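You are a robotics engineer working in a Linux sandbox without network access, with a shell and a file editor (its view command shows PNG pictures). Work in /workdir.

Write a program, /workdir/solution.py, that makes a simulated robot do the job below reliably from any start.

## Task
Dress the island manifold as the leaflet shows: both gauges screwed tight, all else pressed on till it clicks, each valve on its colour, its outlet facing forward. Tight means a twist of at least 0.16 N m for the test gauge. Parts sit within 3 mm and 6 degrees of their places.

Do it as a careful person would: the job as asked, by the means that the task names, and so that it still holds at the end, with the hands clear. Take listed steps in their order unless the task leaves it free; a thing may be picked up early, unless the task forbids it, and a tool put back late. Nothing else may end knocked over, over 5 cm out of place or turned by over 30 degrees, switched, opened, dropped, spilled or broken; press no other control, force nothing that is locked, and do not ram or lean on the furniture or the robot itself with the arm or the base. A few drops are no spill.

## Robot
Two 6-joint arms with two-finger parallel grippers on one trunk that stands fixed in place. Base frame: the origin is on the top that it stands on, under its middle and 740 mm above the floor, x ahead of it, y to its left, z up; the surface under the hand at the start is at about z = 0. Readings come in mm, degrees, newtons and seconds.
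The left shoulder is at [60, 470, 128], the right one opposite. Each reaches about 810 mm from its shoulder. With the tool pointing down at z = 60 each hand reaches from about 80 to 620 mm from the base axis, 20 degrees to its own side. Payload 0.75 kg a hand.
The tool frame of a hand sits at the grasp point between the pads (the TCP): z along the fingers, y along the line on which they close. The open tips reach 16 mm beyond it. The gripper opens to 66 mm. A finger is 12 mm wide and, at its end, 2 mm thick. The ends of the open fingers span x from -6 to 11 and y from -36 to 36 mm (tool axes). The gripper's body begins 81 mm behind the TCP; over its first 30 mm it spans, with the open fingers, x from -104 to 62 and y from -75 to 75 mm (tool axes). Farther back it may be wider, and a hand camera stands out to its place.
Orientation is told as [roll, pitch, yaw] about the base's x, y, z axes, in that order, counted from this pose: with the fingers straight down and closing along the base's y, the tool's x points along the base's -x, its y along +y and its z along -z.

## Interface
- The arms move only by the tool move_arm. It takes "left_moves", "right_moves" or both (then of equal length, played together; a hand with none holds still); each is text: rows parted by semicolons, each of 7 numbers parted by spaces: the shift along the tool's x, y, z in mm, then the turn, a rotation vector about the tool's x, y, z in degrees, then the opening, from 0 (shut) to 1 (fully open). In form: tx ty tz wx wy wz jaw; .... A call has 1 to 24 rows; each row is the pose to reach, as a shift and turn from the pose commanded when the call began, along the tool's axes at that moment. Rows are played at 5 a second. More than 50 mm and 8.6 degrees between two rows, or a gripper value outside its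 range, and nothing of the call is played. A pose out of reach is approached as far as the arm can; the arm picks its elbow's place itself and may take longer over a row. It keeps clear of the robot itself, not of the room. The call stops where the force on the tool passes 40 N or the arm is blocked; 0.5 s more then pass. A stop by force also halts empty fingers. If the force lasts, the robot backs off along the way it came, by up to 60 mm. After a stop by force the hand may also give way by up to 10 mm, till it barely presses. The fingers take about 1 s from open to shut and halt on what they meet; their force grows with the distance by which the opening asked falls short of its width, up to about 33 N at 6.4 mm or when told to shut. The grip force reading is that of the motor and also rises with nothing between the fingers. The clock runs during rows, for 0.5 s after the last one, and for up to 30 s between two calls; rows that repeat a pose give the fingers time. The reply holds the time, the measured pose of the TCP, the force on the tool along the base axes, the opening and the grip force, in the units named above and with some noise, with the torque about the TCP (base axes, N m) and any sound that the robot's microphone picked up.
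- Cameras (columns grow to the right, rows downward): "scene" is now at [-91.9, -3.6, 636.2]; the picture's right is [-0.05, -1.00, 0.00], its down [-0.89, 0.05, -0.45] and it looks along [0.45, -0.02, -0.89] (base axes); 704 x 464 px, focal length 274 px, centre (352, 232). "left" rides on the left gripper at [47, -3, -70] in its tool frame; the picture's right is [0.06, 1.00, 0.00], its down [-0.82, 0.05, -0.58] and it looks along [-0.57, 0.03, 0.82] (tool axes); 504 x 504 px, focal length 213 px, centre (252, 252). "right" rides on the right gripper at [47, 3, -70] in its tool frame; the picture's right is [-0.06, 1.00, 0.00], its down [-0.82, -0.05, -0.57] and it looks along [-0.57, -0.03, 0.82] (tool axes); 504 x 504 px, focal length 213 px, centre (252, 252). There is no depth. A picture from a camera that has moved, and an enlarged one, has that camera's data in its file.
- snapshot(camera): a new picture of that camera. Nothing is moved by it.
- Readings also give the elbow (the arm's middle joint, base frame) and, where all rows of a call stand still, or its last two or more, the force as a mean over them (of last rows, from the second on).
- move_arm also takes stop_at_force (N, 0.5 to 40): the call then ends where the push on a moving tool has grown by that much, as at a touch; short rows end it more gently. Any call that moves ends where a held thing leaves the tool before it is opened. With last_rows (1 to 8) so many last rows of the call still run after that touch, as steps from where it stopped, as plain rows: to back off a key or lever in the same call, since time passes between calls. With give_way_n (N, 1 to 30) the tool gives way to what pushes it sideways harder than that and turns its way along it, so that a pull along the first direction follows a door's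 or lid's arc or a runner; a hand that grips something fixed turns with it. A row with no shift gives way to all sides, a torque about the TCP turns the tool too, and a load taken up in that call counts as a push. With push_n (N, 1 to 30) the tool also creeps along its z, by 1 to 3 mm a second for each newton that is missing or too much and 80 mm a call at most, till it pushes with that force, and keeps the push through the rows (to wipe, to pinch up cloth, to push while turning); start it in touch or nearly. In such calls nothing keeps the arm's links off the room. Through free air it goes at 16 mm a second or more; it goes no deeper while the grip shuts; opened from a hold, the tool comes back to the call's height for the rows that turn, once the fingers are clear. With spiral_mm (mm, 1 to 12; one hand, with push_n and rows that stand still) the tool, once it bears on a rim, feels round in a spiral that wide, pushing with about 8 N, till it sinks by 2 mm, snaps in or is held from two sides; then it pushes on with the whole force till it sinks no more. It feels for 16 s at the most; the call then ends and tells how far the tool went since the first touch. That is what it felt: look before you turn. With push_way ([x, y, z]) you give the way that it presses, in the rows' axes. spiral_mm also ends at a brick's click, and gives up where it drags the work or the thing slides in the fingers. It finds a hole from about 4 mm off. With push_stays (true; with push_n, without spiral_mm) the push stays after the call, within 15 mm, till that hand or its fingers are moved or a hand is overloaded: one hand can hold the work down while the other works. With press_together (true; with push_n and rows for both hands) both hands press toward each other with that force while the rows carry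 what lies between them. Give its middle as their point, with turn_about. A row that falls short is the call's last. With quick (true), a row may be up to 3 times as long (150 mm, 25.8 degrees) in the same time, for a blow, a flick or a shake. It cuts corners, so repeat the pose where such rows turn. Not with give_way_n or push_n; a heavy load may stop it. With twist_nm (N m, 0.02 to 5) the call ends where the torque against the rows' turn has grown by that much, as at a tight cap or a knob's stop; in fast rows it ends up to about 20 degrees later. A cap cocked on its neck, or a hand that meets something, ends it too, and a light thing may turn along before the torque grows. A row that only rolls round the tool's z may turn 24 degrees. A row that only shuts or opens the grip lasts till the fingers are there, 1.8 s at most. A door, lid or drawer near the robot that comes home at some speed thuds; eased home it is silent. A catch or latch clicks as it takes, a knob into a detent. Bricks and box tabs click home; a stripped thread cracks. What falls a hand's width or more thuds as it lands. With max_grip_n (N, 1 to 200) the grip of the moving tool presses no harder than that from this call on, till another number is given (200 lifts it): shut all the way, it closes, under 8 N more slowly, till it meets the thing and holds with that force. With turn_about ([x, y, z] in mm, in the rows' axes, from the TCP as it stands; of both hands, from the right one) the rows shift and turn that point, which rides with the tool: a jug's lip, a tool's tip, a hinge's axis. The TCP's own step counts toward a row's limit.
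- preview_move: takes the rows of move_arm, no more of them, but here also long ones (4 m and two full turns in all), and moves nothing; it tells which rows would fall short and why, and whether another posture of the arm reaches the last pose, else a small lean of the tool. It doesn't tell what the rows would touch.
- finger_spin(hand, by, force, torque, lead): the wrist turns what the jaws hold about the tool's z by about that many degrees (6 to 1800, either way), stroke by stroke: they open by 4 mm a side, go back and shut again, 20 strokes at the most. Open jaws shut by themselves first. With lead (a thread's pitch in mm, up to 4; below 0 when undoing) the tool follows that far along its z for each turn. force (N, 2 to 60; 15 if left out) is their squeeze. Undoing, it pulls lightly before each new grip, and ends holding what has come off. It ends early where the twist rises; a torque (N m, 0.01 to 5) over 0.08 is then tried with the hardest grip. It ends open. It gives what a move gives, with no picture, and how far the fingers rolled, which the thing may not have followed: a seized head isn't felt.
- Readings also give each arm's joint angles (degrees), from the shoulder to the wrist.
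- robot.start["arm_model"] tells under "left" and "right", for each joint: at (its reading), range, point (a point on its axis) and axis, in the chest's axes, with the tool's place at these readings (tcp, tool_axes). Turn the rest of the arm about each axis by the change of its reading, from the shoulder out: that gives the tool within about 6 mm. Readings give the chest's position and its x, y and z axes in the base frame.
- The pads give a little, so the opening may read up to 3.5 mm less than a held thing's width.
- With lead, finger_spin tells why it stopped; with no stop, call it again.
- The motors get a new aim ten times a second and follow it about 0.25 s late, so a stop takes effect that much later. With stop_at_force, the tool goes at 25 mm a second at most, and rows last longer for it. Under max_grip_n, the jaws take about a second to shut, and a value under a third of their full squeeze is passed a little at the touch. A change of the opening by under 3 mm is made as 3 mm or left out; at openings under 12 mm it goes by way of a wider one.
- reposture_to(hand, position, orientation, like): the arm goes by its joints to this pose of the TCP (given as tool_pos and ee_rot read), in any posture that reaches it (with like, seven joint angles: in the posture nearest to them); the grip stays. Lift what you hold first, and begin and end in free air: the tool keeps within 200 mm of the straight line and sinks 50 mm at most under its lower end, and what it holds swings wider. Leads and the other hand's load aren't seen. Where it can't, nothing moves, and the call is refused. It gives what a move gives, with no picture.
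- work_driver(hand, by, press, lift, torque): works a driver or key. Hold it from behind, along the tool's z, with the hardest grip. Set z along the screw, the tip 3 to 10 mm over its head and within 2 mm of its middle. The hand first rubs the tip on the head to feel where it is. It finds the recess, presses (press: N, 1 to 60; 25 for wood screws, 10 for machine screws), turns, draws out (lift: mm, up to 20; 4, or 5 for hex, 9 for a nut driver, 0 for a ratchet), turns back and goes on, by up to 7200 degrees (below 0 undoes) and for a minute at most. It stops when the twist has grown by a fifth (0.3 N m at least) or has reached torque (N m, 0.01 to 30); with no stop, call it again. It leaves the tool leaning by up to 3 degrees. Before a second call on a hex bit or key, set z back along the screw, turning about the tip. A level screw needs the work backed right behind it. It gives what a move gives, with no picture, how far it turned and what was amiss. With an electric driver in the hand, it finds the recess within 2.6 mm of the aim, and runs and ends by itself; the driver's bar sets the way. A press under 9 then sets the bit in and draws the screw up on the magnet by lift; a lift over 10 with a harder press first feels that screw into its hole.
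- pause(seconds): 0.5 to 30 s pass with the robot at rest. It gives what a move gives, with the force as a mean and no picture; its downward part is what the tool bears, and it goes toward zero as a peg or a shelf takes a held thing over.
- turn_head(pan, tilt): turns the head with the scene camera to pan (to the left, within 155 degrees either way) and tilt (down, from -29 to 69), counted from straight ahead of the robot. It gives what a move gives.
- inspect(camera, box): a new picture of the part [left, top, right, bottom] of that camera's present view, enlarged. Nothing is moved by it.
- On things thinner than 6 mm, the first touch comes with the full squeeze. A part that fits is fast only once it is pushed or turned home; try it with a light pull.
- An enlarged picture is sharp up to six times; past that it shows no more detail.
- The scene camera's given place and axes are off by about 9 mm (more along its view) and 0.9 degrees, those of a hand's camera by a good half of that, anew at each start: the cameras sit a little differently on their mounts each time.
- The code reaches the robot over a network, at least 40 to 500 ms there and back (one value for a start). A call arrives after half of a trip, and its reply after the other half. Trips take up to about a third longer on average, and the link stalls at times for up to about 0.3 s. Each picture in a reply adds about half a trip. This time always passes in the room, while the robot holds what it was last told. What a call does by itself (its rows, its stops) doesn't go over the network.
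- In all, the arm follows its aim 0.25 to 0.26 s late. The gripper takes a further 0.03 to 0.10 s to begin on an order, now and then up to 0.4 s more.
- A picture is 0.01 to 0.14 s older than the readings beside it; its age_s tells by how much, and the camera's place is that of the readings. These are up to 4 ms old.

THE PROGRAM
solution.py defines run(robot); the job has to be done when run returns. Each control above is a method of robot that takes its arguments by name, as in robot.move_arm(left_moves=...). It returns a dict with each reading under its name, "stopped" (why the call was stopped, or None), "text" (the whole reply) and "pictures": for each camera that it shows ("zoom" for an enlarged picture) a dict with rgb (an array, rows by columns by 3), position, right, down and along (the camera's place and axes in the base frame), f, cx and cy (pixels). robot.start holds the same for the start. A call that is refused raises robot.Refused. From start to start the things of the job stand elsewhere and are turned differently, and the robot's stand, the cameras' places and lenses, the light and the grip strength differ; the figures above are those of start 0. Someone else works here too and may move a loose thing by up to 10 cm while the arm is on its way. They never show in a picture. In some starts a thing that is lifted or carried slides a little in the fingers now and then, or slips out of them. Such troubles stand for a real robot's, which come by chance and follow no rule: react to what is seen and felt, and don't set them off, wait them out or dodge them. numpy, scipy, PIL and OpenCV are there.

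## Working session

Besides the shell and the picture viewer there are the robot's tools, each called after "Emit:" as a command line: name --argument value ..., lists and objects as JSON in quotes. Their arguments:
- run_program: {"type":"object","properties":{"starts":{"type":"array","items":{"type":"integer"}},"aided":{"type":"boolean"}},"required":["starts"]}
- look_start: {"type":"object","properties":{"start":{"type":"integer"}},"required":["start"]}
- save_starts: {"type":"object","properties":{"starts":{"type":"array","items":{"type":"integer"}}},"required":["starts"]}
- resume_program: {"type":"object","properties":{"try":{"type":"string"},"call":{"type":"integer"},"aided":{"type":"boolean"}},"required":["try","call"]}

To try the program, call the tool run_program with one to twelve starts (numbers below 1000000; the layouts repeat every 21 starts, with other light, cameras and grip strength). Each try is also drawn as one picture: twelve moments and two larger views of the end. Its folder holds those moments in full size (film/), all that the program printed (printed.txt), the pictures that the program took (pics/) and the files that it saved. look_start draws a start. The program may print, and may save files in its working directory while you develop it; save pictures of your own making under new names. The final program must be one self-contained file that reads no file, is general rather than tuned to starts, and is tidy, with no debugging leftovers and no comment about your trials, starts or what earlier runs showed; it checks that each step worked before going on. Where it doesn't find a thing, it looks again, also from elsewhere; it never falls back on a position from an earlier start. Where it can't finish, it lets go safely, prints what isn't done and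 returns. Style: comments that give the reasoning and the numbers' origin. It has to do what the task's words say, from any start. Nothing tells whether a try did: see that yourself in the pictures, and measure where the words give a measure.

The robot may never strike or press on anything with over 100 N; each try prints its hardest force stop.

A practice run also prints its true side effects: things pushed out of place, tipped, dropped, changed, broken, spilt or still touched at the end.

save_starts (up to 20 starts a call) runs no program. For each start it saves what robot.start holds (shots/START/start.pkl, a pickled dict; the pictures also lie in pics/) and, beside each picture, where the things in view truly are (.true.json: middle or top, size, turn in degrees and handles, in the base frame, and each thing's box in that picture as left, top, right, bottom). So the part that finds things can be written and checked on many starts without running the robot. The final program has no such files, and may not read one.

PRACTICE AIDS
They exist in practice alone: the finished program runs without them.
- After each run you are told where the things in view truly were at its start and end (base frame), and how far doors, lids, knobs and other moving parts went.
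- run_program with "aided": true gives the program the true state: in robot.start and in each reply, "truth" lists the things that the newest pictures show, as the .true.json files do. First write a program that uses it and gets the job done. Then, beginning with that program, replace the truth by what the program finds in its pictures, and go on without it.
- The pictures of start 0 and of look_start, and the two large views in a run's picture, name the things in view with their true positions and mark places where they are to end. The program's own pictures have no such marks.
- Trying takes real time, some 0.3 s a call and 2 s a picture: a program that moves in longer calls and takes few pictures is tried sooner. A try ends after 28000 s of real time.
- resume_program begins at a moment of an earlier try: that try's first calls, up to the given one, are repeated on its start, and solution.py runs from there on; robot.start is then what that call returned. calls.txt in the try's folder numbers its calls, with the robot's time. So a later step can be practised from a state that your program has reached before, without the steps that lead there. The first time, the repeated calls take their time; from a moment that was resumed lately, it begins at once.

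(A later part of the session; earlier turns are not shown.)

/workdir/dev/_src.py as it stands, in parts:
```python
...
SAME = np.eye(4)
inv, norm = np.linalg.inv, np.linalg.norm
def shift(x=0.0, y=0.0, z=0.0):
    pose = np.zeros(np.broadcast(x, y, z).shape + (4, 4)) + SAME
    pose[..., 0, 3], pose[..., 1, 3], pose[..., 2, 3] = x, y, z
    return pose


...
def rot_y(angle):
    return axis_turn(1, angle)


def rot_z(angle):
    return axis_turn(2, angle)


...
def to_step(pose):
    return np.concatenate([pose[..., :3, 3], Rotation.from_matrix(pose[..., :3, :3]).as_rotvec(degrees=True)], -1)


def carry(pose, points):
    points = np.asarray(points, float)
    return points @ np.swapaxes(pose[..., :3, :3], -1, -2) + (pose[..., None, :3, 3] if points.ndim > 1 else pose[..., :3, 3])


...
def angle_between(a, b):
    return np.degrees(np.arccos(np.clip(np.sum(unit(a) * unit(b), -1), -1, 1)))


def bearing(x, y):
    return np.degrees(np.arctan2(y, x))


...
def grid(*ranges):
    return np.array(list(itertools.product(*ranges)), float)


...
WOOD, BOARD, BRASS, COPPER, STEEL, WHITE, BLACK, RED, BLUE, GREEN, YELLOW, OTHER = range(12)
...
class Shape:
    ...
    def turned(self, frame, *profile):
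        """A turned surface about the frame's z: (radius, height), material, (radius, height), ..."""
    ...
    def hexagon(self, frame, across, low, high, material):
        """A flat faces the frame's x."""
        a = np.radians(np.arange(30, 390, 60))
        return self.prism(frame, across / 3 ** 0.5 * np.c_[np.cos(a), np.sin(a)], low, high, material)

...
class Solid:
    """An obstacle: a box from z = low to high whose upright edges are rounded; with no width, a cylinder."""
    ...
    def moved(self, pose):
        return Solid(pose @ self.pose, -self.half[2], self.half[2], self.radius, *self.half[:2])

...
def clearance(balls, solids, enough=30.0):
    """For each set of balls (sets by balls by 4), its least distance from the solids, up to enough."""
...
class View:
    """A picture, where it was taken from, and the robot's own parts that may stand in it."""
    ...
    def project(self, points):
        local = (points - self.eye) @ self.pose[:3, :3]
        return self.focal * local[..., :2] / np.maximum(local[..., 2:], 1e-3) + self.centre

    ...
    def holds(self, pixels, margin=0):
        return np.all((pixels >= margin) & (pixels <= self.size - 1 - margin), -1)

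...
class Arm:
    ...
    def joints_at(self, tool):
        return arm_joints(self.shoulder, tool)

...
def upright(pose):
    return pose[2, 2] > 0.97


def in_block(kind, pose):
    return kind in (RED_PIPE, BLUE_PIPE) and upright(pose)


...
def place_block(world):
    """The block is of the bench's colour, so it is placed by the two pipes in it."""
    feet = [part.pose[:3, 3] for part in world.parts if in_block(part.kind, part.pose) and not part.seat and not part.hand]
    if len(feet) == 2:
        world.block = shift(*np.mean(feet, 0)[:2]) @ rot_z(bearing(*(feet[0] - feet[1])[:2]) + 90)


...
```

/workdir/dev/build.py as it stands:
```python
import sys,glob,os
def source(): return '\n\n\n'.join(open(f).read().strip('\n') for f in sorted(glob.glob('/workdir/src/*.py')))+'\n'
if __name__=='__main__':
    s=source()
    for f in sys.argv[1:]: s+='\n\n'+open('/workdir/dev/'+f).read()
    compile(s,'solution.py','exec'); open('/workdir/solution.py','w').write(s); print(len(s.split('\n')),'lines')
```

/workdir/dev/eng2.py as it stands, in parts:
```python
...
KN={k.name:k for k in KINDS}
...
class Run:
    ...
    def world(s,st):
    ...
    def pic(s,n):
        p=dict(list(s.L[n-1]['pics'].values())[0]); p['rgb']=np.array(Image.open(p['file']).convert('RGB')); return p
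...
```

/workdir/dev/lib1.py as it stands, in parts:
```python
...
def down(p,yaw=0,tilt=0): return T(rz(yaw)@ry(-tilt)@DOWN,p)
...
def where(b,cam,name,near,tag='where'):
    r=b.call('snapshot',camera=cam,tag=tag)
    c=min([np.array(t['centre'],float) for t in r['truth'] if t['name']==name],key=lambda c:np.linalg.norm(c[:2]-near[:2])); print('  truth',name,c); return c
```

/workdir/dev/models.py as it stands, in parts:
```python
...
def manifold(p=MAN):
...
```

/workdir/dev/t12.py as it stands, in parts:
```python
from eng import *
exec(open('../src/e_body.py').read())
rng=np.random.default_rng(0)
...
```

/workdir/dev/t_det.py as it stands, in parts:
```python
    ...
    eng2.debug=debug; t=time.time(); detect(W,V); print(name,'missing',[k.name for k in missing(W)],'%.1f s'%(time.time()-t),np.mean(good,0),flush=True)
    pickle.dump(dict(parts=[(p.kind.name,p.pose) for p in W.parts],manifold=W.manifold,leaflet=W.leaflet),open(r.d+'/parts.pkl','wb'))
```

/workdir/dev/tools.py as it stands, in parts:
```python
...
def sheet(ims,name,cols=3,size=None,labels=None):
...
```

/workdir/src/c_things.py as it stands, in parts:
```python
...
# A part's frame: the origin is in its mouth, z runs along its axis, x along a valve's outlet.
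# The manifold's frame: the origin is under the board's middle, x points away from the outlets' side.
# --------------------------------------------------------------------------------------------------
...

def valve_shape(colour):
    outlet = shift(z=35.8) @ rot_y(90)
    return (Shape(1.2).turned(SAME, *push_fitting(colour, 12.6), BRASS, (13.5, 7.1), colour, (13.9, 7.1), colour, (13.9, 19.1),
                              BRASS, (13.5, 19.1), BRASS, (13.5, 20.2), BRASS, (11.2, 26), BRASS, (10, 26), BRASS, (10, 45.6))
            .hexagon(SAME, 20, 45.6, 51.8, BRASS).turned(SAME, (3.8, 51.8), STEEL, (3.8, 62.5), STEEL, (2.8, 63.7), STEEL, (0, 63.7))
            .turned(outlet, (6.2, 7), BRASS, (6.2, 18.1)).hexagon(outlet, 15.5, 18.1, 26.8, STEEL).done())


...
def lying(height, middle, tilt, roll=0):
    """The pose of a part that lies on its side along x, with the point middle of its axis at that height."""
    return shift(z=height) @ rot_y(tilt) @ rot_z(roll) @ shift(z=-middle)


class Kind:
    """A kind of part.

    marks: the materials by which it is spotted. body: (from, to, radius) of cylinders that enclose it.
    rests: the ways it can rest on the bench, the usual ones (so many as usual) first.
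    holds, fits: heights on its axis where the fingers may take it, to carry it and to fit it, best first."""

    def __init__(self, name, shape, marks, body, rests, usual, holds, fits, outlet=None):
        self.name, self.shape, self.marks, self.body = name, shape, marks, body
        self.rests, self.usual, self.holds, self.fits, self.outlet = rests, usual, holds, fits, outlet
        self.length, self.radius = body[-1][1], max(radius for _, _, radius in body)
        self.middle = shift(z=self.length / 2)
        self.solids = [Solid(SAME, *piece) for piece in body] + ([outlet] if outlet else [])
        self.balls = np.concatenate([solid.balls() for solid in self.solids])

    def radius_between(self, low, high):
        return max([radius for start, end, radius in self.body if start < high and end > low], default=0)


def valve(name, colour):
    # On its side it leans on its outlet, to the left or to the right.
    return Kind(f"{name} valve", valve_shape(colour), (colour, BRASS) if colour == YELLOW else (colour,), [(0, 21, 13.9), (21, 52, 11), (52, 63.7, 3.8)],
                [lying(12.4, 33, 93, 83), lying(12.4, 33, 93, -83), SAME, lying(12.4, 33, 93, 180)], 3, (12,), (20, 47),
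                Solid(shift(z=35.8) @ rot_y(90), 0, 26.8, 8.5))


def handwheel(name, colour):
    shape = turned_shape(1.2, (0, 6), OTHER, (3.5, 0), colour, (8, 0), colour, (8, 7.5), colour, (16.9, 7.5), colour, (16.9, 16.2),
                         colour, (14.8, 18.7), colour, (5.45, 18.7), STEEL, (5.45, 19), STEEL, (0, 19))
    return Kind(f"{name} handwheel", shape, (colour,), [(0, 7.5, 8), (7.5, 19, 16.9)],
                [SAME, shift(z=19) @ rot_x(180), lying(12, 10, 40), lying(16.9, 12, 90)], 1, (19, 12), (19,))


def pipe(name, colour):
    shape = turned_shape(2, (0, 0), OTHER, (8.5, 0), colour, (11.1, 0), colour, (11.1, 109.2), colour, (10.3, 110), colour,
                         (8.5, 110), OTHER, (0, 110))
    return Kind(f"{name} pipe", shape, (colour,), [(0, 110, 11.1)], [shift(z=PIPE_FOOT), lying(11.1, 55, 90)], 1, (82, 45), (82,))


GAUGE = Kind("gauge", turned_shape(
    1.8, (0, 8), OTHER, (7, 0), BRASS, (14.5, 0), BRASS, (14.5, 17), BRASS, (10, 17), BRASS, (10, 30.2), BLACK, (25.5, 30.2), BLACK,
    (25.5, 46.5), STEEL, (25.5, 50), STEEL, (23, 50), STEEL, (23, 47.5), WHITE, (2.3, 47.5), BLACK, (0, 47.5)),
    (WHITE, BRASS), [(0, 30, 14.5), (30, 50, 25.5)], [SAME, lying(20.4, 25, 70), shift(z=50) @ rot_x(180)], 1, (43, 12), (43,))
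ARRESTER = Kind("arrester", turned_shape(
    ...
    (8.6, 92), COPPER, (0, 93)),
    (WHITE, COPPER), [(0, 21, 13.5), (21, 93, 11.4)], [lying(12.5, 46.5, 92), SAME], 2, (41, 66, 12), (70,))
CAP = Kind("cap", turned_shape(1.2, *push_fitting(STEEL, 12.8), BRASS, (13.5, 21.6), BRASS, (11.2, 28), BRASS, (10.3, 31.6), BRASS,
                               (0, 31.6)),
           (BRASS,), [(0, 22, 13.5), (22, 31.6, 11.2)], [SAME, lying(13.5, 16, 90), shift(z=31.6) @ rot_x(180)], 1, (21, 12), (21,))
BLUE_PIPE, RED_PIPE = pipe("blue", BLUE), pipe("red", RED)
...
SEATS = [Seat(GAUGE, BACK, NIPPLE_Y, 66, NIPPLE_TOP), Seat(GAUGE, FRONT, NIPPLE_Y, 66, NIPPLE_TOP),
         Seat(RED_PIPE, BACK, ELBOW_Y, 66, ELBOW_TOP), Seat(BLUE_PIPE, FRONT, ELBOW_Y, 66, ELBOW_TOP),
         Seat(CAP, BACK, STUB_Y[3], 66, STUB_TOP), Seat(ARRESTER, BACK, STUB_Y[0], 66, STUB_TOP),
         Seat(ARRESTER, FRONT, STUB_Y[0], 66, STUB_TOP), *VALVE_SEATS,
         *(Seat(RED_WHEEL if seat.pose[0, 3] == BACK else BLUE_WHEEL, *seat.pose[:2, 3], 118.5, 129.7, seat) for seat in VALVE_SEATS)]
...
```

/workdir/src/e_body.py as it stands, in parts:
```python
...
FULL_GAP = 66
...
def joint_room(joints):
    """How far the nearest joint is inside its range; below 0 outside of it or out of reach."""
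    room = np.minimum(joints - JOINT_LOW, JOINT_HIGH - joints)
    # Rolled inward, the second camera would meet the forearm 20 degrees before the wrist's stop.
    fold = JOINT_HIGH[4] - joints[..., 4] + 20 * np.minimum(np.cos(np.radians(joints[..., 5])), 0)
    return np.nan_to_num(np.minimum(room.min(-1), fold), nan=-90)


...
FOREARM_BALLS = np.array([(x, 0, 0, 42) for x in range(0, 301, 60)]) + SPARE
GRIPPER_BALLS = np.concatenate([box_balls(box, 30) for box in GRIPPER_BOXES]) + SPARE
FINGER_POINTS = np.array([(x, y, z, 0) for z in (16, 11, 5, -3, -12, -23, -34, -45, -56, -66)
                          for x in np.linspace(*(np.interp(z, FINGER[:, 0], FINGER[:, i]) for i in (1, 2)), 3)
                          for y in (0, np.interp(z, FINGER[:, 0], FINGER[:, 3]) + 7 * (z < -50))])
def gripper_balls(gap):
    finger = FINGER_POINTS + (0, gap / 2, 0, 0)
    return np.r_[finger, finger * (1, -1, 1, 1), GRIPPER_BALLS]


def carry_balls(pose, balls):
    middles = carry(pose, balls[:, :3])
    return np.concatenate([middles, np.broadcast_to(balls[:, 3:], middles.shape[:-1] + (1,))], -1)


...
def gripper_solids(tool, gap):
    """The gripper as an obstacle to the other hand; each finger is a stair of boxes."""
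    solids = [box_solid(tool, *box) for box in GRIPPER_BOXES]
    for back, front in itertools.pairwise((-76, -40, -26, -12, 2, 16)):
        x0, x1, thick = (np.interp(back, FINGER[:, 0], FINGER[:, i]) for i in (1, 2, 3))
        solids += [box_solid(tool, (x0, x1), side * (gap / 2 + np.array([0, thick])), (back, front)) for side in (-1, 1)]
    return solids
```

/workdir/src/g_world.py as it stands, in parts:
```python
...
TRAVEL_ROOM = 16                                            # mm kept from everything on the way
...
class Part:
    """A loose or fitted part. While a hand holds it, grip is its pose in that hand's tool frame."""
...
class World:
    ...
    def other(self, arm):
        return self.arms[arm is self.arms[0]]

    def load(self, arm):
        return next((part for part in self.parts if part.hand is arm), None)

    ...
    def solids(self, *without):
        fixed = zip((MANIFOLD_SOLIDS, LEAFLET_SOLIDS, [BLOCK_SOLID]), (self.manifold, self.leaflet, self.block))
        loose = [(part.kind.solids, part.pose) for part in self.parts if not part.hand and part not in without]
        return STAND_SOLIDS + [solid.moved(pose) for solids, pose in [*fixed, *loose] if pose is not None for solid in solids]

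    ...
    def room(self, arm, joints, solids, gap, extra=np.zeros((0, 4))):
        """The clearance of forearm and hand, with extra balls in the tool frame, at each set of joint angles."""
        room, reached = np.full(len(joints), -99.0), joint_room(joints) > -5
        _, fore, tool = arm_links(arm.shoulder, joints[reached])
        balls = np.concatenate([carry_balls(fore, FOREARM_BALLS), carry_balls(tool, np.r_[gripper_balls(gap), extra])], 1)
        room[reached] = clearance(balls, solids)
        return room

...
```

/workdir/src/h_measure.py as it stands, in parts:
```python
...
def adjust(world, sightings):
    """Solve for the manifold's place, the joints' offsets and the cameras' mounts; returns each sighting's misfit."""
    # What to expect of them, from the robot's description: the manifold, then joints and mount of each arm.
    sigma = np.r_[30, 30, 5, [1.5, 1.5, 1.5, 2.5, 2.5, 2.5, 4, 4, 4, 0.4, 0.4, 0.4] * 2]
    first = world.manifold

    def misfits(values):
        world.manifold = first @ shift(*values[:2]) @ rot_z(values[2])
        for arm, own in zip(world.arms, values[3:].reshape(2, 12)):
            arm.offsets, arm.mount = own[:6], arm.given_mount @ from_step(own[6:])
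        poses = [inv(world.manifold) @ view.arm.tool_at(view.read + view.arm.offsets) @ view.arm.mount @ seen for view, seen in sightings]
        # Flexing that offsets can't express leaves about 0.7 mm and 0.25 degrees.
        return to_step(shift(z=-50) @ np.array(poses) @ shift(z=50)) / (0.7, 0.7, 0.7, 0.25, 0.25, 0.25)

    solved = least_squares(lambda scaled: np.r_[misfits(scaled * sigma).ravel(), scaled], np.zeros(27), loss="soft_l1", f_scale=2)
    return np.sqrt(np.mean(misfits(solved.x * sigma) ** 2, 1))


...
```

View /workdir/pics/a.png

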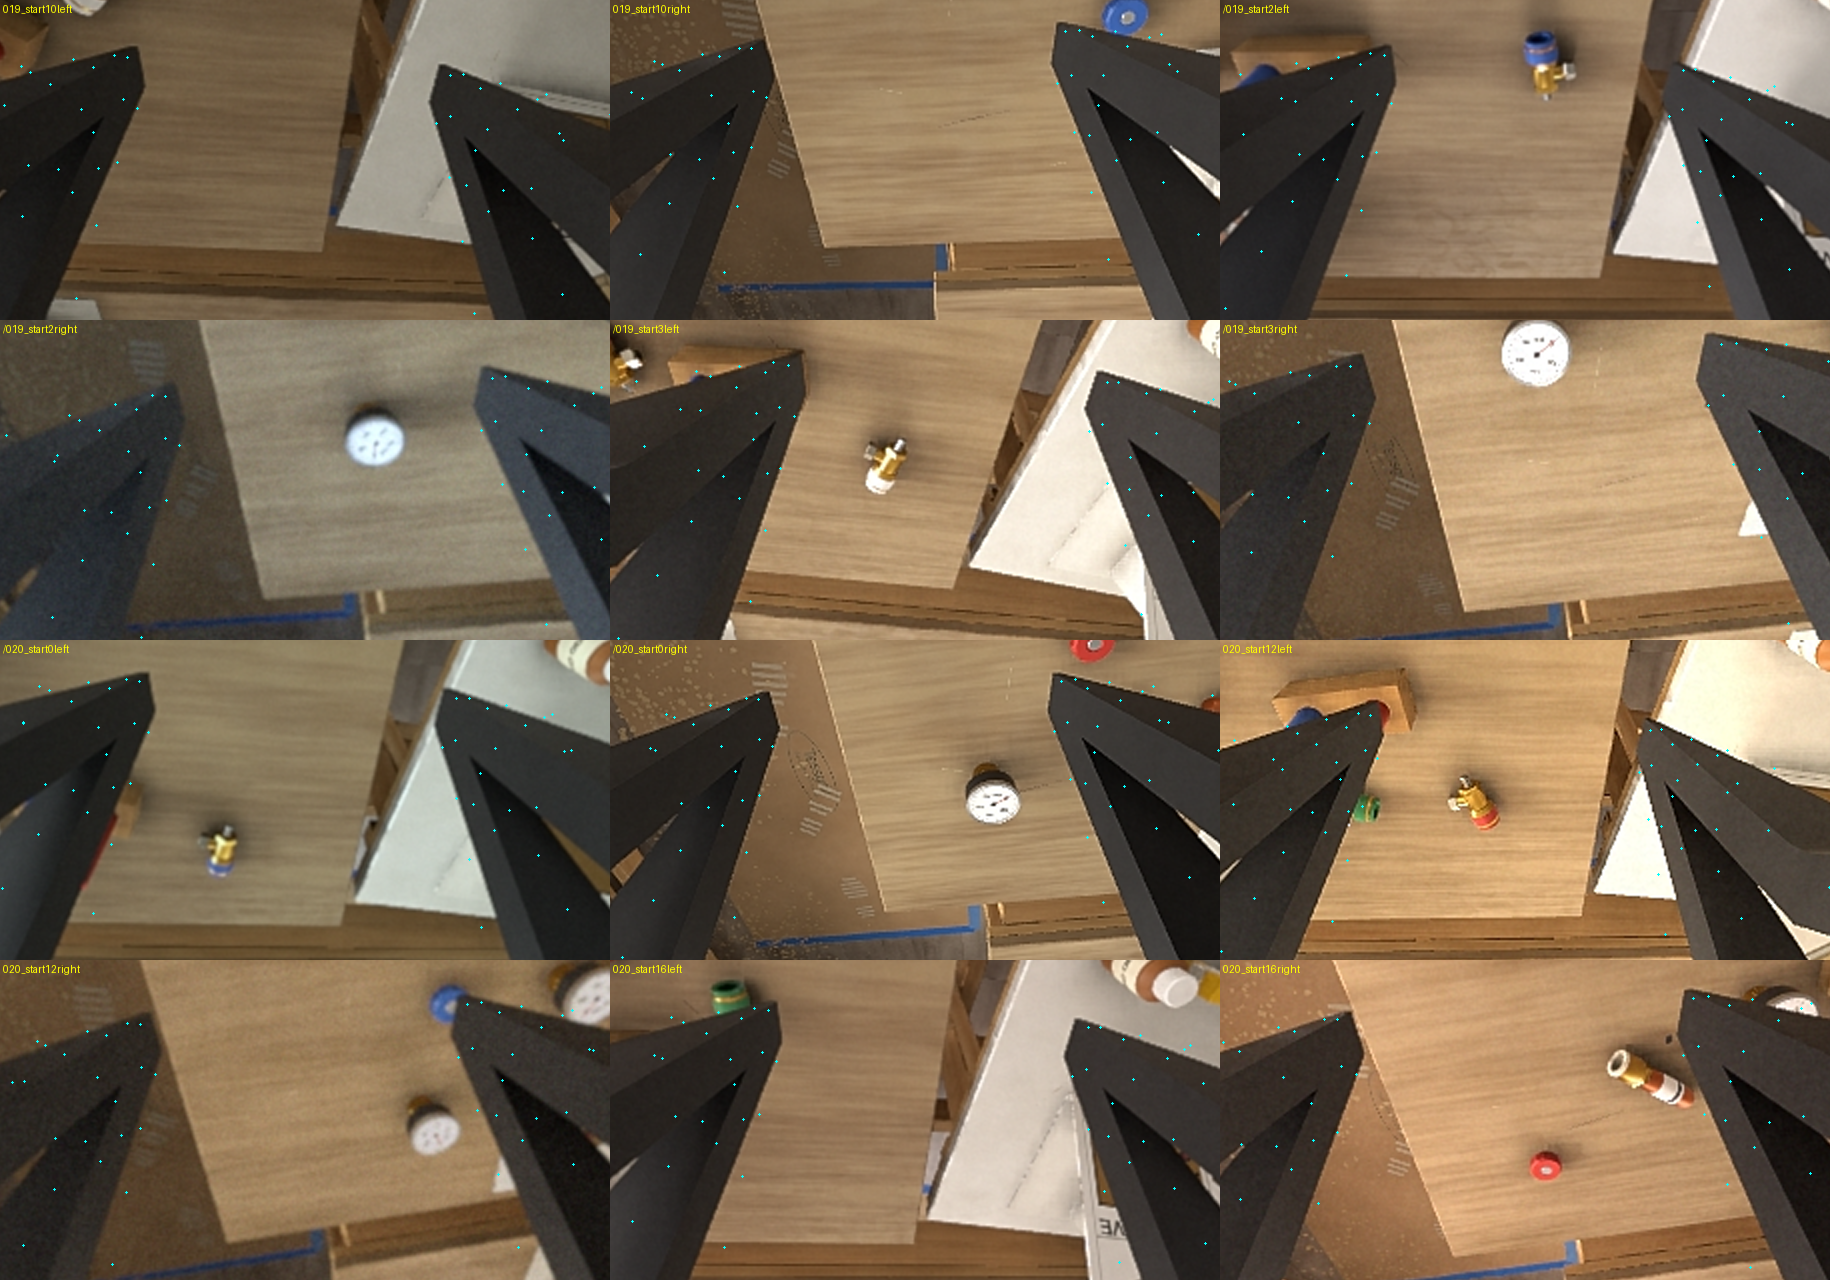

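```bash
cd /workdir/dev; export OMP_NUM_THREADS=1 OPENBLAS_NUM_THREADS=1; cat > t14.py <<'E'
from eng2 import *
from scipy.ndimage import map_coordinates
# corners of the tips from the median of all pictures of a hand (the fingers stay, the background changes)
D=[];ims=[]
for d in sorted(glob.glob('/workdir/runs/019_*')+glob.glob('/workdir/runs/020_*')):
    r=Run(d); W=r.world(r.T[-1]['state'])
    for a in W.arms:
        ps=[r.pic(t['n']) for t in r.views if t['camera']==a.name]
        g=np.percentile(np.array([p['rgb'].max(2) for p in ps]),75,axis=0).astype(np.float32)
        lo=np.median(g[260:300,:60]); hi=np.median(g[200:280,220:280])
        G=cv2.resize(g,None,fx=4,fy=4,interpolation=cv2.INTER_CUBIC); m=(G<lo+0.35*(hi-lo)).astype(np.uint8)
        v=View(ps[0],a.mount,np.ones(3)); out=[]
        for s in(-1,1):
            c=(v.project(np.array([3,33.*s,16]))+.5)*4
            yy,xx=np.nonzero(m); k=np.hypot(xx-c[0],yy-c[1])<70; P=np.c_[xx[k],yy[k]]
            for dr in([-s*.5,-1],[-s,.1]):
                sc=P@dr; out.append((P[sc>sc.max()-1.5].mean(0)+.5)/4-.5)
        D.append((d[-11:]+a.name,v,np.array(out),a))
        im=cv2.cvtColor(G.clip(0,255).astype(np.uint8),cv2.COLOR_GRAY2RGB)
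        for o in out: cv2.circle(im,tuple(((o+.5)*4).astype(int).tolist()),3,(255,0,0),-1)
        ims.append(im[760:1100,560:1460])
sheet(ims[:8],'a',2)
def pts(x): return np.array([(x[0],-x[2],x[4]),(x[1],-x[3],x[5]),(x[0],x[2],x[4]),(x[1],x[3],x[5])])
f=lambda x:np.concatenate([(v.project(pts(x))-o).ravel() for _,v,o,a in D]+[(x-[-1,7,33,33,16,16])/2])
s=least_squares(f,[-1,7,33,33,16,16],loss='soft_l1'); print(s.x)
for n,v,o,a in D:
    t=least_squares(lambda t:(v.project(pts(s.x)+t)-o).ravel(),np.zeros(3)); print(n,t.x.round(1),t.fun.std().round(2),to_step(inv(a.given_mount)@a.mount)[:3].round(1))
E
python3 t14.py
```

```text
[ 7.5  -1.68 33.98 33.4  17.76 16.54]
019_start10left [ 0.  -0.3 -0.1] 0.25 [ 3.5 -2.6 -0.7]
019_start10right [-5.1  3.8 11.8] 4.38 [ 1.4  3.1 -3.1]
/019_start2left [-0.2 -0.3 -0.5] 0.81 [-2.3 -0.8 -7.4]
/019_start2right [-7.4  0.8 19.9] 2.29 [-4.7 -2.5  0.3]
/019_start3left [-0.1  1.2  0.8] 0.16 [-7.3 -0.2 -1.4]
/019_start3right [ 0.3 -0.2  0.1] 0.14 [-2.7  1.1 10.6]
/020_start0left [-0.1 -0.4  0.1] 0.27 [ 1.1  0.8 -2.3]
/020_start0right [-0.4  0.1  0.2] 0.44 [ 0.4  1.3 -6.1]
020_start12left [ 1.1  0.  -0.5] 0.46 [  3.8  -5.  -14.2]
020_start12right [ 0.2 -0.  -0.3] 0.15 [-0.8 -0.4  0.7]
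020_start16left [-0.3 -0.3 -0.3] 0.29 [-2.6 -0.9 -1.2]
020_start16right [-0.   0.2 -1. ] 0.5 [ 1.5 -0.6  7.6]
020_start19left [ 0.2 -0.3 -0.1] 0.21 [0.9 0.3 5.2]
020_start19right [-0.2 -0.2  0.3] 0.39 [ 0.3 -0.8  0.7]
/020_start4left [-0.1  0.  -0.4] 0.15 [-3.8 -0.3  5.4]
/020_start4right [-2.9 -0.2 -1.2] 0.82 [-6.9  9.9  8.5]
/020_start6left [-0.3  0.2 -1.1] 0.14 [ 0.4 -0.7  6.7]
/020_start6right [ 0.4 -0.4 -1. ] 0.81 [5.  2.9 5.5]
/020_start7left [-0.1  0.1  1.2] 0.91 [-0.3  0.1  0.3]
/020_start7right [-0.2 -0.2  0.7] 0.16 [ 1.4  0.  -2.9]
/020_start8left [ 0.6 -0.5 -0.8] 0.57 [-6.7  0.6 18.4]
/020_start8right [0.2 0.5 0.4] 0.38 [-4.2  2.1  5.7]
```

View /workdir/pics/a.png

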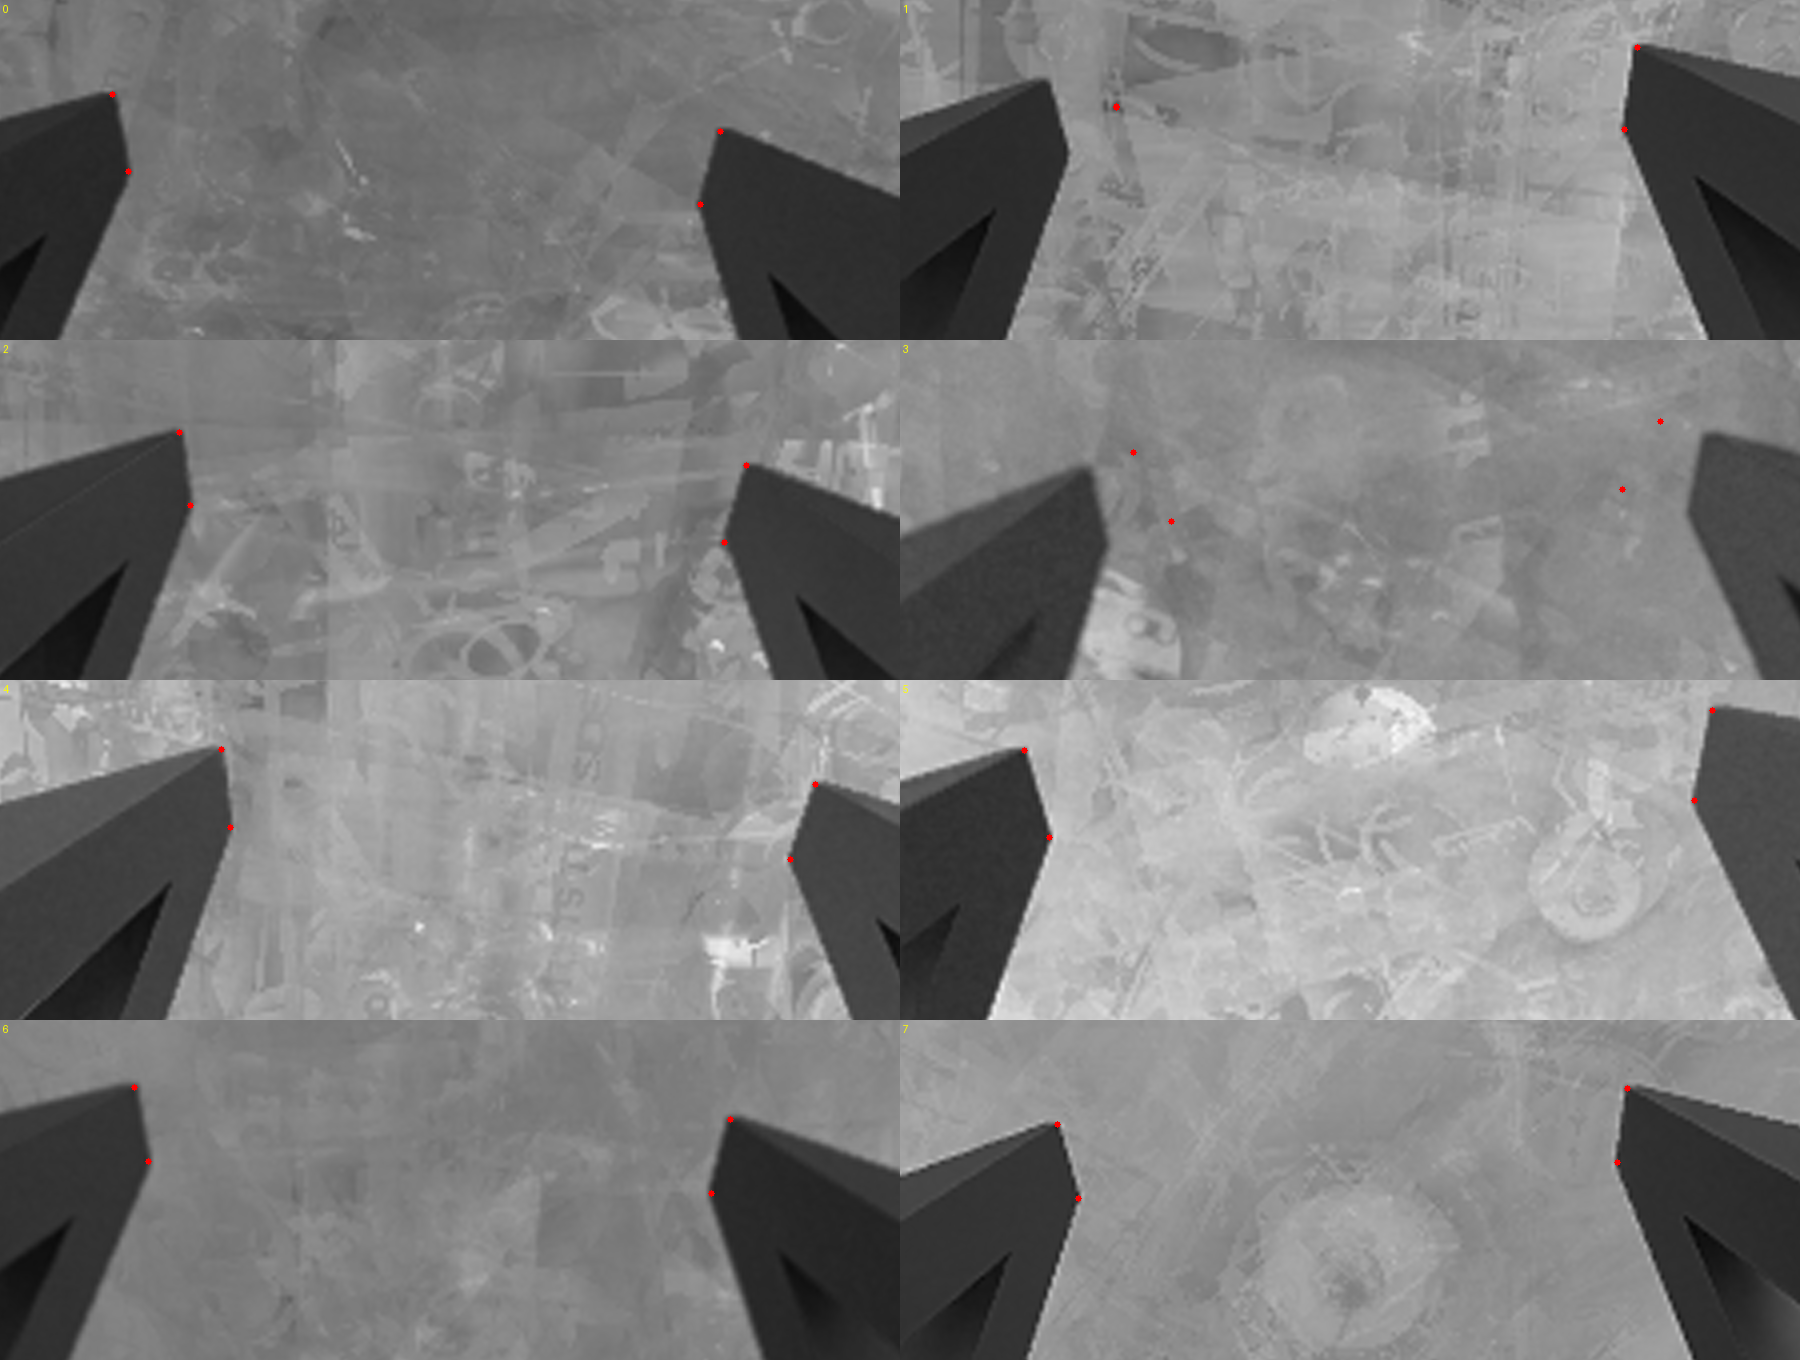

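```bash
cd /workdir/src; python3 - <<'E'
import re
def sub(f,a,b,n=1):
    s=open(f).read(); assert a in s,(f,a); open(f,'w').write(s.replace(a,b) if n==0 else s.replace(a,b,n))
sub('h_measure.py','[1.5, 1.5, 1.5, 2.5, 2.5, 2.5, 4, 4, 4, 0.4, 0.4, 0.4]','[1.5, 1.5, 1.5, 3, 3, 3, 6, 6, 10, 0.5, 0.5, 0.5]')
sub('c_things.py','''    holds, fits: heights on its axis where the fingers may take it, to carry it and to fit it, best first."""

    def __init__(self, name, shape, marks, body, rests, usual, holds, fits, outlet=None):
        self.name, self.shape, self.marks, self.body = name, shape, marks, body
        self.rests, self.usual, self.holds, self.fits, self.outlet = rests, usual, holds, fits, outlet
''','''    holds: heights on its axis where the pads may take it, best first; the first so many as fits serve to fit it."""

    def __init__(self, name, shape, marks, body, rests, usual, holds, fits, outlet=()):
        self.name, self.shape, self.marks, self.body = name, shape, marks, body
        self.rests, self.usual, self.holds, self.fits, self.outlet = rests, usual, holds, fits, outlet
''')
sub('c_things.py','+ ([outlet] if outlet else [])','+ [Solid(OUTLET, *piece) for piece in outlet]')
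sub('c_things.py','''def valve_shape(colour):
    outlet = shift(z=35.8) @ rot_y(90)
''','''OUTLET = shift(z=35.8) @ rot_y(90)


def valve_shape(colour):
''')
sub('c_things.py','.turned(outlet, (6.2, 7), BRASS, (6.2, 18.1)).hexagon(outlet,','.turned(OUTLET, (6.2, 7), BRASS, (6.2, 18.1)).hexagon(OUTLET,')
sub('c_things.py','''    return Kind(f"{name} valve", valve_shape(colour), (colour, BRASS) if colour == YELLOW else (colour,), [(0, 21, 13.9), (21, 52, 11), (52, 63.7, 3.8)],
                [lying(12.4, 33, 93, 83), lying(12.4, 33, 93, -83), SAME, lying(12.4, 33, 93, 180)], 3, (12,), (20, 47),
                Solid(shift(z=35.8) @ rot_y(90), 0, 26.8, 8.5))''','''    rests = [lying(12.4, 33, 93, 83), lying(12.4, 33, 93, -83), SAME, lying(12.4, 33, 93, 180)]
    return Kind(f"{name} valve", valve_shape(colour), (colour, BRASS) if colour == YELLOW else (colour,),
                [(0, 21, 13.9), (21, 52, 11), (52, 63.7, 3.8)], rests, 3, (13, 17, 45), 3, [(0, 18, 6.2), (18, 26.8, 8.9)])''')
sub('c_things.py','1, (19, 12), (19,))','1, (12, 6.5), 1)')
sub('c_things.py','1, (82, 45), (82,))','1, (75, 45), 1)')
sub('c_things.py','1, (43, 12), (43,))','1, (36, 12), 1)')
sub('c_things.py','2, (41, 66, 12), (70,))','2, (63, 38, 12), 2)')
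sub('c_things.py','1, (21, 12), (21,))','1, (14, 19), 2)')
sub('e_body.py','''    finger = FINGER_POINTS + (0, gap / 2, 0, 0)
    return np.r_[finger, finger * (1, -1, 1, 1), GRIPPER_BALLS]


def carry_balls(pose, balls):
    middles = carry(pose, balls[:, :3])
    return np.concatenate([middles, np.broadcast_to(balls[:, 3:], middles.shape[:-1] + (1,))], -1)
''','''    """In tool axes, for one opening or for each of many."""
    finger = FINGER_POINTS + np.multiply.outer(gap, [(0, 0.5, 0, 0)])
    return np.concatenate([finger, finger * (1, -1, 1, 1), np.broadcast_to(GRIPPER_BALLS, np.shape(gap) + GRIPPER_BALLS.shape)], -2)


def carry_balls(pose, balls):
    middles = carry(pose, balls[..., :3])
    return np.concatenate([middles, np.broadcast_to(balls[..., 3:], middles.shape[:-1] + (1,))], -1)
''')
sub('g_world.py','''        balls = np.concatenate([carry_balls(fore, FOREARM_BALLS), carry_balls(tool, np.r_[gripper_balls(gap), extra])], 1)
''','''        hand = gripper_balls(np.broadcast_to(gap, len(joints))[reached])
        balls = np.concatenate([carry_balls(fore, FOREARM_BALLS), carry_balls(tool, hand), carry_balls(tool, extra)], 1)
''')
E
cat > j_plan.py <<'E'
# --------------------------------------------------------------------------------------------------
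# Planning: which hand takes a part, how, and by what way it gets to its seat. A part goes there
# directly, or from hand to hand, or it is first set down where it can be taken better.
# Choices are rated in one measure of cost; an easy pick or fit costs about 5, an impossible one inf.
# --------------------------------------------------------------------------------------------------

PAD = shift(3, 0, 7)                # where the pads hold best, in tool axes: the tips then clear the bench beside a lying valve
TAKE_PLAY, LEAVE_PLAY = 14, 8       # how much wider than a part the fingers open to take it and to let it go
STAND_OFF = 45                      # from where a hand looks before it goes in
EXTRA_STEP = 30                     # the cost of a handover, or of setting a part down and taking it again
STUCK = 300                         # costs above this stand for places from which no way to the seat is known yet


class Grasps:
    """The ways to hold a kind of part: the fingers close across its axis, at any tilt and any spin round it."""

    def __init__(self, kind):
        self.kind, self.spins = kind, np.arange(0, 360, 7.5 if kind.outlet else 15)
        rank, tilt, spin = grid(range(len(kind.holds)), range(-165, 181, 15), self.spins).T
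        height = np.take(kind.holds, rank.astype(int))
        pad = shift(z=7) if kind is GAUGE else PAD                  # a gauge has to be on the axis that the wrist rolls about
        self.holds = shift(z=height) @ rot_z(spin) @ rot_y(180 + tilt) @ inv(pad)      # the tool in the part's frame
        self.width = np.array([2 * kind.radius_between(h - 6, h + 6) for h in height])
        free = clearance(carry_balls(self.holds, gripper_balls(self.width + 1)), kind.solids) > 0
        self.cost = np.where(free, 2 * rank, np.inf)
        self.fits = free & (rank < kind.fits) & (np.abs(tilt) <= (0 if kind is GAUGE else 45))

    def beside(self, hold, width):
        """The cost of each fitting grasp while another hand has the part."""
        cost, near = np.full(len(self.holds), np.inf), np.flatnonzero(self.fits)
        room = np.inf
        for back in (0, 20):
            balls = carry_balls(self.holds[near] @ shift(z=-back), gripper_balls(self.width[near] + TAKE_PLAY))
            room = np.minimum(room, clearance(balls, gripper_solids(hold, width) + gripper_solids(hold, width + TAKE_PLAY)))
        cost[near[room > 5]] = 60 / room[room > 5]
        return cost

    @functools.cache
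    def beside_grasp(self, index):
        return self.beside(self.holds[index], self.width[index])


grasps_of = functools.cache(Grasps)


def rate(world, arm, tools, gap, solids, strict=True, wanted=True):
    """The cost of working at each tool pose, coming from above. Plans are strict, so that a grip that came out askew still serves."""
    cost, tilt = np.full(len(tools), np.inf), angle_between(tools[:, :3, 2], -Z)
    index = np.flatnonzero(wanted & (tilt < (50 if strict else 62)))
    joints = arm.joints_at(tools[index])
    reach = np.minimum(joint_room(joints), joint_room(arm.joints_at(shift(z=STAND_OFF) @ tools[index]))) + (-2 if strict else 3)
    gap = np.minimum(np.broadcast_to(gap, len(tools))[index], FULL_GAP)
    good = reach > 0
    good[good] = world.room(arm, joints[good], solids[:1], gap[good]) > (1.5 if strict else 0)         # the bench top
    room = world.room(arm, joints[good], solids[1:], gap[good]) + (-1.5 if strict else 0)
    with np.errstate(divide="ignore"):
        cost[index[good]] = np.where(room > 1, 50 / room, np.inf) + 60 / (reach[good] + 4) + (tilt[index[good]] / 15) ** 2
    return cost


def seat_pose(world, seat):
    return world.manifold @ seat.pose


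def seat_solids(world, seats):
    return [solid.moved(seat_pose(world, seat)) for seat in seats for solid in seat.kind.solids]


class Planner:
    """Plans for one part and its seat; the seats before that one count as filled."""

    def __init__(self, world, part, seat):
        self.world, self.part, self.seat, self.grasps = world, part, seat, grasps_of(part.kind)
        self.solids = world.solids(part)
        filled = [other.seat for other in world.parts]
        self.later_solids = self.solids + seat_solids(world, [other for other in SEATS[:SEATS.index(seat)] if other not in filled])
        self.fit_cost = {arm: self.rate_fits(arm) for arm in world.arms}

    def rate_fits(self, arm):
        grasps = self.grasps
        cost = grasps.cost + rate(self.world, arm, seat_pose(self.world, self.seat) @ grasps.holds, grasps.width + LEAVE_PLAY,
                                  self.later_solids, wanted=grasps.fits)
        if not self.part.kind.outlet:                               # a round part may go on at any spin
            cost = cost.reshape(-1, len(grasps.spins)).min(1).repeat(len(grasps.spins))
        return cost

    def rate_picks(self, arm, pose, solids):
        tools = pose @ self.grasps.holds
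        cost = self.grasps.cost + rate(self.world, arm, tools, self.grasps.width + TAKE_PLAY, solids, wanted=np.isfinite(self.grasps.cost))
        for failed_arm, failed in self.part.failed:
            if failed_arm is arm:
                miss = to_step(inv(failed) @ tools)
                cost += 40 * ((norm(miss[:, :3], axis=1) < 25) & (norm(miss[:, 3:], axis=1) < 35))
        return cost

    def best_pick(self, pose, solids):
        """Cost, arm and grasp of the best way from pose to the seat without setting the part down."""
        best = (np.inf, None, None)
        for arm in self.world.arms:
            picks, taker_cost = self.rate_picks(arm, pose, solids), self.fit_cost[self.world.other(arm)]
            direct = picks + self.fit_cost[arm]
            if direct.min() < best[0]:
                best = (direct.min(), arm, direct.argmin())
            for index in self.distinct(picks, 12):
                if picks[index] + EXTRA_STEP + taker_cost.min() < best[0]:
                    cost = picks[index] + EXTRA_STEP + np.min(taker_cost + self.grasps.beside_grasp(index))
                    best = min(best, (cost, arm, index), key=lambda found: found[0])
        return best

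    def distinct(self, cost, count):
        """The cheapest grasps, one for each height and tilt."""
        table = cost.reshape(-1, len(self.grasps.spins))
        rows = [row for row in np.argsort(table.min(1))[:count] if np.isfinite(table[row].min())]
        return [row * table.shape[1] + table[row].argmin() for row in rows]

    def prospect(self, pose):
        """The cost from a place on; where no way is known, a part is better off upright and between the arms."""
        return min(self.best_pick(pose, self.later_solids)[0], STUCK + angle_between(pose[:3, 2], Z) + abs(pose[1, 3]) / 4)

    def spots(self):
        """Free places on the bench, the roomy and near ones first."""
        places = grid(range(90, 500, 25), range(-400, 401, 25), [20])
        room = clearance(np.c_[places, 0 * places[:, 0]][:, None], self.later_solids[1:], 90.0)
        order = np.argsort(0.1 * norm(places - self.part.place, axis=1) - room)
        spots = []
        for place in places[order[room[order] > self.part.kind.radius + 22]]:
            if all(norm(place - other) > 45 for other in spots):
                spots.append(place)
        return spots

    def best_put(self, options, strict=True):
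        """Of the options (cost, arm, hold, width), the one and the resting pose that lead on best: cost, option, pose."""
        kind, best = self.part.kind, (np.inf, None, None)
        rests = [rest for rest in kind.rests if not in_block(kind, rest)]
        middles = np.array([shift(*-(rest @ kind.middle)[:2, 3]) @ rest for rest in rests])
        spins = rot_z([0] if kind.outlet else range(0, 360, 15))
        for count, spot in enumerate(self.spots()):
            for middle in middles:
                poses = (shift(*spot[:2]) @ rot_z(range(0, 360, 15))[:, None] @ middle @ spins[:1 if upright(middle) else None]).reshape(-1, 4, 4)
                puts = [cost + rate(self.world, arm, poses @ hold, width + LEAVE_PLAY, self.solids, strict) for cost, arm, hold, width in options]
                option, turn = np.unravel_index(np.argmin(puts), np.shape(puts))
                cost = puts[option][turn] + EXTRA_STEP + 0.5 * count
                if cost + 10 < best[0]:
                    pose = poses[turn] if kind.outlet else level(poses[turn])
                    best = min(best, (cost + self.prospect(pose), options[option], poses[turn]), key=lambda found: found[0])
            if best[0] < 75 + 4 * count:                            # the longer the search, the less choosy
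                break
        return best

    def pick_to_move(self):
        options = []
        for arm in self.world.arms:
            picks = self.rate_picks(arm, self.part.pose, self.solids)
            options += [(picks[index], arm, self.grasps.holds[index], self.grasps.width[index]) for index in self.distinct(picks, 8)]
        cost, option, _ = self.best_put(options) if options else (np.inf, None, None)
        return (cost, *option[1:]) if option else (np.inf, None, None, None)

    def pick(self):
        """Cost, arm, hold and width of the grasp with which to take the part."""
        cost, arm, index = self.best_pick(self.part.pose, self.solids)
        best = (cost, arm, None, None) if arm is None else (cost, arm, self.grasps.holds[index], self.grasps.width[index])
        return best if cost < 90 else min(best, self.pick_to_move(), key=lambda found: found[0])

    def fit(self):
        """Cost and spin with which the holding hand can fit the part."""
        part = self.part
        spins = rot_z([0] if part.kind.outlet else range(0, 360, 15))
        cost = rate(self.world, part.hand, seat_pose(self.world, self.seat) @ spins @ inv(part.grip), part.width + LEAVE_PLAY,
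                    self.solids, strict=False)
        if part.kind is GAUGE and (angle_between(part.grip[:3, 2], -Z) > 4 or norm(carry(part.grip, (0, 0, 36))[:2]) > 4):
            cost += np.inf
        return cost.min(), spins[cost.argmin()]

    def handover(self):
        """Cost, the part's pose in the air, and the other hand's hold and width."""
        world, part, grasps = self.world, self.part, self.grasps
        giver, taker = part.hand, world.other(part.hand)
        cost = self.fit_cost[taker] + grasps.beside(inv(part.grip), part.width)
        choice = [index for index in np.argsort(cost)[:10] if np.isfinite(cost[index])]
        # In front of the manifold, and low, where a part that slips doesn't fall far.
        x, y, z, heading, slope, spin = grid((150, 230), (-70, 0, 70), (130, 200, 270), range(0, 360, 30), (0, 30, 60, 90), range(0, 360, 30)).T
        poses = shift(x, y, z) @ rot_z(heading) @ rot_y(slope) @ rot_z(spin) @ inv(part.kind.middle)
        gives = poses @ inv(part.grip)
        give_reach = np.minimum(joint_room(giver.joints_at(gives)), joint_room(giver.joints_at(gives @ shift(z=-STAND_OFF))))
        poses, gives, give_reach, z = (values[give_reach > 5] for values in (poses, gives, give_reach, z))
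        found = []
        for index in choice:
            takes = poses @ grasps.holds[index]
            reach = np.minimum(joint_room(taker.joints_at(takes)), joint_room(taker.joints_at(takes @ shift(z=-STAND_OFF))))
            total = cost[index] + 150 / np.maximum(reach, 1) + 150 / give_reach + z / 40
            found += [(total[i], i, index) for i in np.argsort(total)[:150] if reach[i] > 5]
        for total, i, index in sorted(found):
            joints = [giver.joints_at(gives[i] @ shift(z=[0, -STAND_OFF])), taker.joints_at(poses[i] @ grasps.holds[index] @ shift(z=[0, -STAND_OFF]))]
            if all(world.room(arm, own, self.solids, FULL_GAP).min() > TRAVEL_ROOM + 4 for arm, own in zip((giver, taker), joints)):
                return cost[index] + EXTRA_STEP, poses[i], grasps.holds[index], grasps.width[index]
        return np.inf, None, None, None


def level(pose):
    """A round part's pose, spun about its axis so that its y is level: then some of its grasps close level too."""
    return pose if abs(pose[2, 2]) > 0.97 else pose @ rot_z(bearing(*pose[2, :2]) + 180)
E
cd ../dev; cat > t_plan.py <<'E'
from eng2 import *
def mkworld(d):
    r=Run(d); W=r.world(r.T[-1]['state']); P=pickle.load(open(d+'/parts.pkl','rb'))
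    W.parts=[Part(KN[n],p) for n,p in P['parts']]; W.manifold,W.leaflet=P['manifold'],P['leaflet']; place_block(W); return W
def desc(part,hold):
    h=(hold@PAD)[2,3]; return 'h%.0f t%.0f'%(h,angle_between(hold[:3,2],-Z))
for d in sys.argv[1:]:
    d=glob.glob('/workdir/runs/'+d)[0]; W=mkworld(d); print(d[-11:],W.manifold[:2,3]); t00=time.time()
    for seat in SEATS:
        t0=time.time(); out=[]
        for step in range(6):
            held=[p for p in W.parts if p.hand]
            if not held:
                opts=[(Planner(W,p,seat).pick(),p) for p in W.parts if p.kind is seat.kind and not p.seat]
                (c,arm,hold,wd),part=min(opts,key=lambda o:o[0][0])
                if arm is None: out.append('NO PICK %s'%part.place.round(0)); W.parts.remove(part); break
                out.append('%s pick%s %s [%.0f]'%(arm.name[0],part.place[:2].round(0),desc(part,hold),c)); part.hand,part.grip,part.width=arm,inv(hold),wd
            else:
                part=held[0]; P=Planner(W,part,seat); c,spin=P.fit()
                if c<60: out.append('fit [%.0f]'%c); part.hand=None; part.seat=seat; part.pose=seat_pose(W,seat); break
                c2,pose,hold,wd=P.handover()
                if c2<90:
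                    out.append('over%s %s [%.0f]'%(pose[:3,3].round(0),desc(part,hold),c2)); part.hand,part.grip,part.width=W.other(part.hand),inv(hold),wd; continue
                c3,o,pose=P.best_put([(0,part.hand,inv(part.grip),part.width)],False)
                if o is None: out.append('NO PUT'); part.hand=None; W.parts.remove(part); break
                out.append('put%s [%.0f]'%(pose[:3,3].round(0),c3)); part.hand=None; part.pose=pose if part.kind.outlet else level(pose)
        print('  %-16s'%seat.name[:16],' > '.join(out).replace('. ',' ').replace('.]',']'),'%.1fs'%(time.time()-t0),flush=True)
    print(time.time()-t00)
E
export OMP_NUM_THREADS=1 OPENBLAS_NUM_THREADS=1; python3 t_plan.py 020_start0 020_start6
```

```text
/020_start0 [318.51  12.79]
  back gauge       r pick[ 301 -211] h36 t0 [46] > put[140  25   0] [42] > l pick[140  25] h36 t0 [7] > fit [4] 11.1s
  front gauge      r pick[ 498 -444] h38 t30 [96] > put[ 496 -377   12] [89] > r pick[ 490 -400] h39 t105 [49] > over[219 -89 188] h36 t0 [40] > fit [4] 4.5s
  back red pipe    l pick[504 352] h75 t0 [7] > fit [3] 0.3s
  front blue pipe  l pick[490 298] h75 t0 [7] > fit [3] 0.3s
  back cap         r pick[ 339 -288] h14 t0 [12] > fit [7] 0.5s
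  back arrester    l pick[270 423] h63 t45 [31] > fit [13] 0.6s
  front arrester   r pick[ 451 -198] h38 t45 [36] > fit [15] 0.4s
  back red valve   l pick[199 138] h13 t120 [54] > over[136  94 184] h45 t15 [44] > fit [6] 3.7s
  back yellow valv l pick[200 316] h13 t105 [48] > over[216  24 184] h45 t0 [44] > fit [5] 8.3s
  front blue valve l pick[563 461] h13 t90 [50] > over[258  -0 184] h45 t15 [46] > fit [6] 5.2s
  front green valv NO PICK [332 247  13] 1.1s
  front white valv NO PICK [448 148  12] 0.9s
  back red handwhe r pick[ 362 -355] h12 t15 [13] > fit [7] 0.3s
  back red handwhe r pick[ 201 -310] h12 t0 [12] > fit [7] 0.2s
  front blue handw r pick[122 -91] h12 t0 [11] > fit [7] 0.7s
  front blue handw r pick[ 436 -333] h12 t0 [10] > fit [3] 0.4s
  front blue handw r pick[ 236 -382] h12 t0 [12] > fit [3] 0.3s
38.8260383605957
/020_start6 [328.1    4.51]
  back gauge       r pick[446 -51] h35 t15 [56] > put[140   0   0] [43] > l pick[140   0] h36 t0 [7] > fit [4] 5.3s
  front gauge      r pick[446 -53] h36 t0 [48] > put[140   0   0] [42] > l pick[140   0] h36 t0 [7] > fit [4] 1.7s
  back red pipe    l pick[435 348] h75 t0 [7] > fit [3] 0.2s
  front blue pipe  l pick[455 295] h75 t0 [6] > fit [3] 0.2s
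  back cap         r pick[ 215 -287] h14 t0 [12] > fit [7] 0.3s
  back arrester    r pick[ 301 -273] h12 t90 [44] > over[115 -90 177] h63 t15 [37] > fit [4] 1.6s
  front arrester   l pick[309 245] h12 t105 [47] > over[115  90 107] h63 t15 [37] > fit [4] 1.0s
  back red valve   l pick[204 238] h13 t105 [49] > over[136  94 184] h45 t15 [45] > fit [6] 5.8s
  back yellow valv l pick[225 119] h45 t15 [61] > put[140 125   0] [49] > r pick[140 125] h13 t15 [15] > fit [8] 11.9s
  front blue valve NO PICK [450 110  12] 0.5s
  front green valv l pick[553 258] h13 t75 [66] > over[244 -46 114] h45 t45 [59] > fit [13] 5.4s
  front white valv l pick[221 356] h13 t105 [47] > over[216  24 184] h45 t0 [44] > fit [5] 7.6s
  back red handwhe r pick[ 257 -402] h12 t15 [13] > fit [7] 0.4s
  back red handwhe r pick[ 151 -319] h12 t0 [13] > fit [7] 0.3s
  front blue handw r pick[ 145 -106] h12 t0 [11] > fit [3] 0.8s
  front blue handw r pick[ 185 -408] h12 t15 [14] > fit [7] 0.5s
  front blue handw r pick[ 202 -182] h12 t0 [22] > fit [6] 0.3s
43.58055353164673
```

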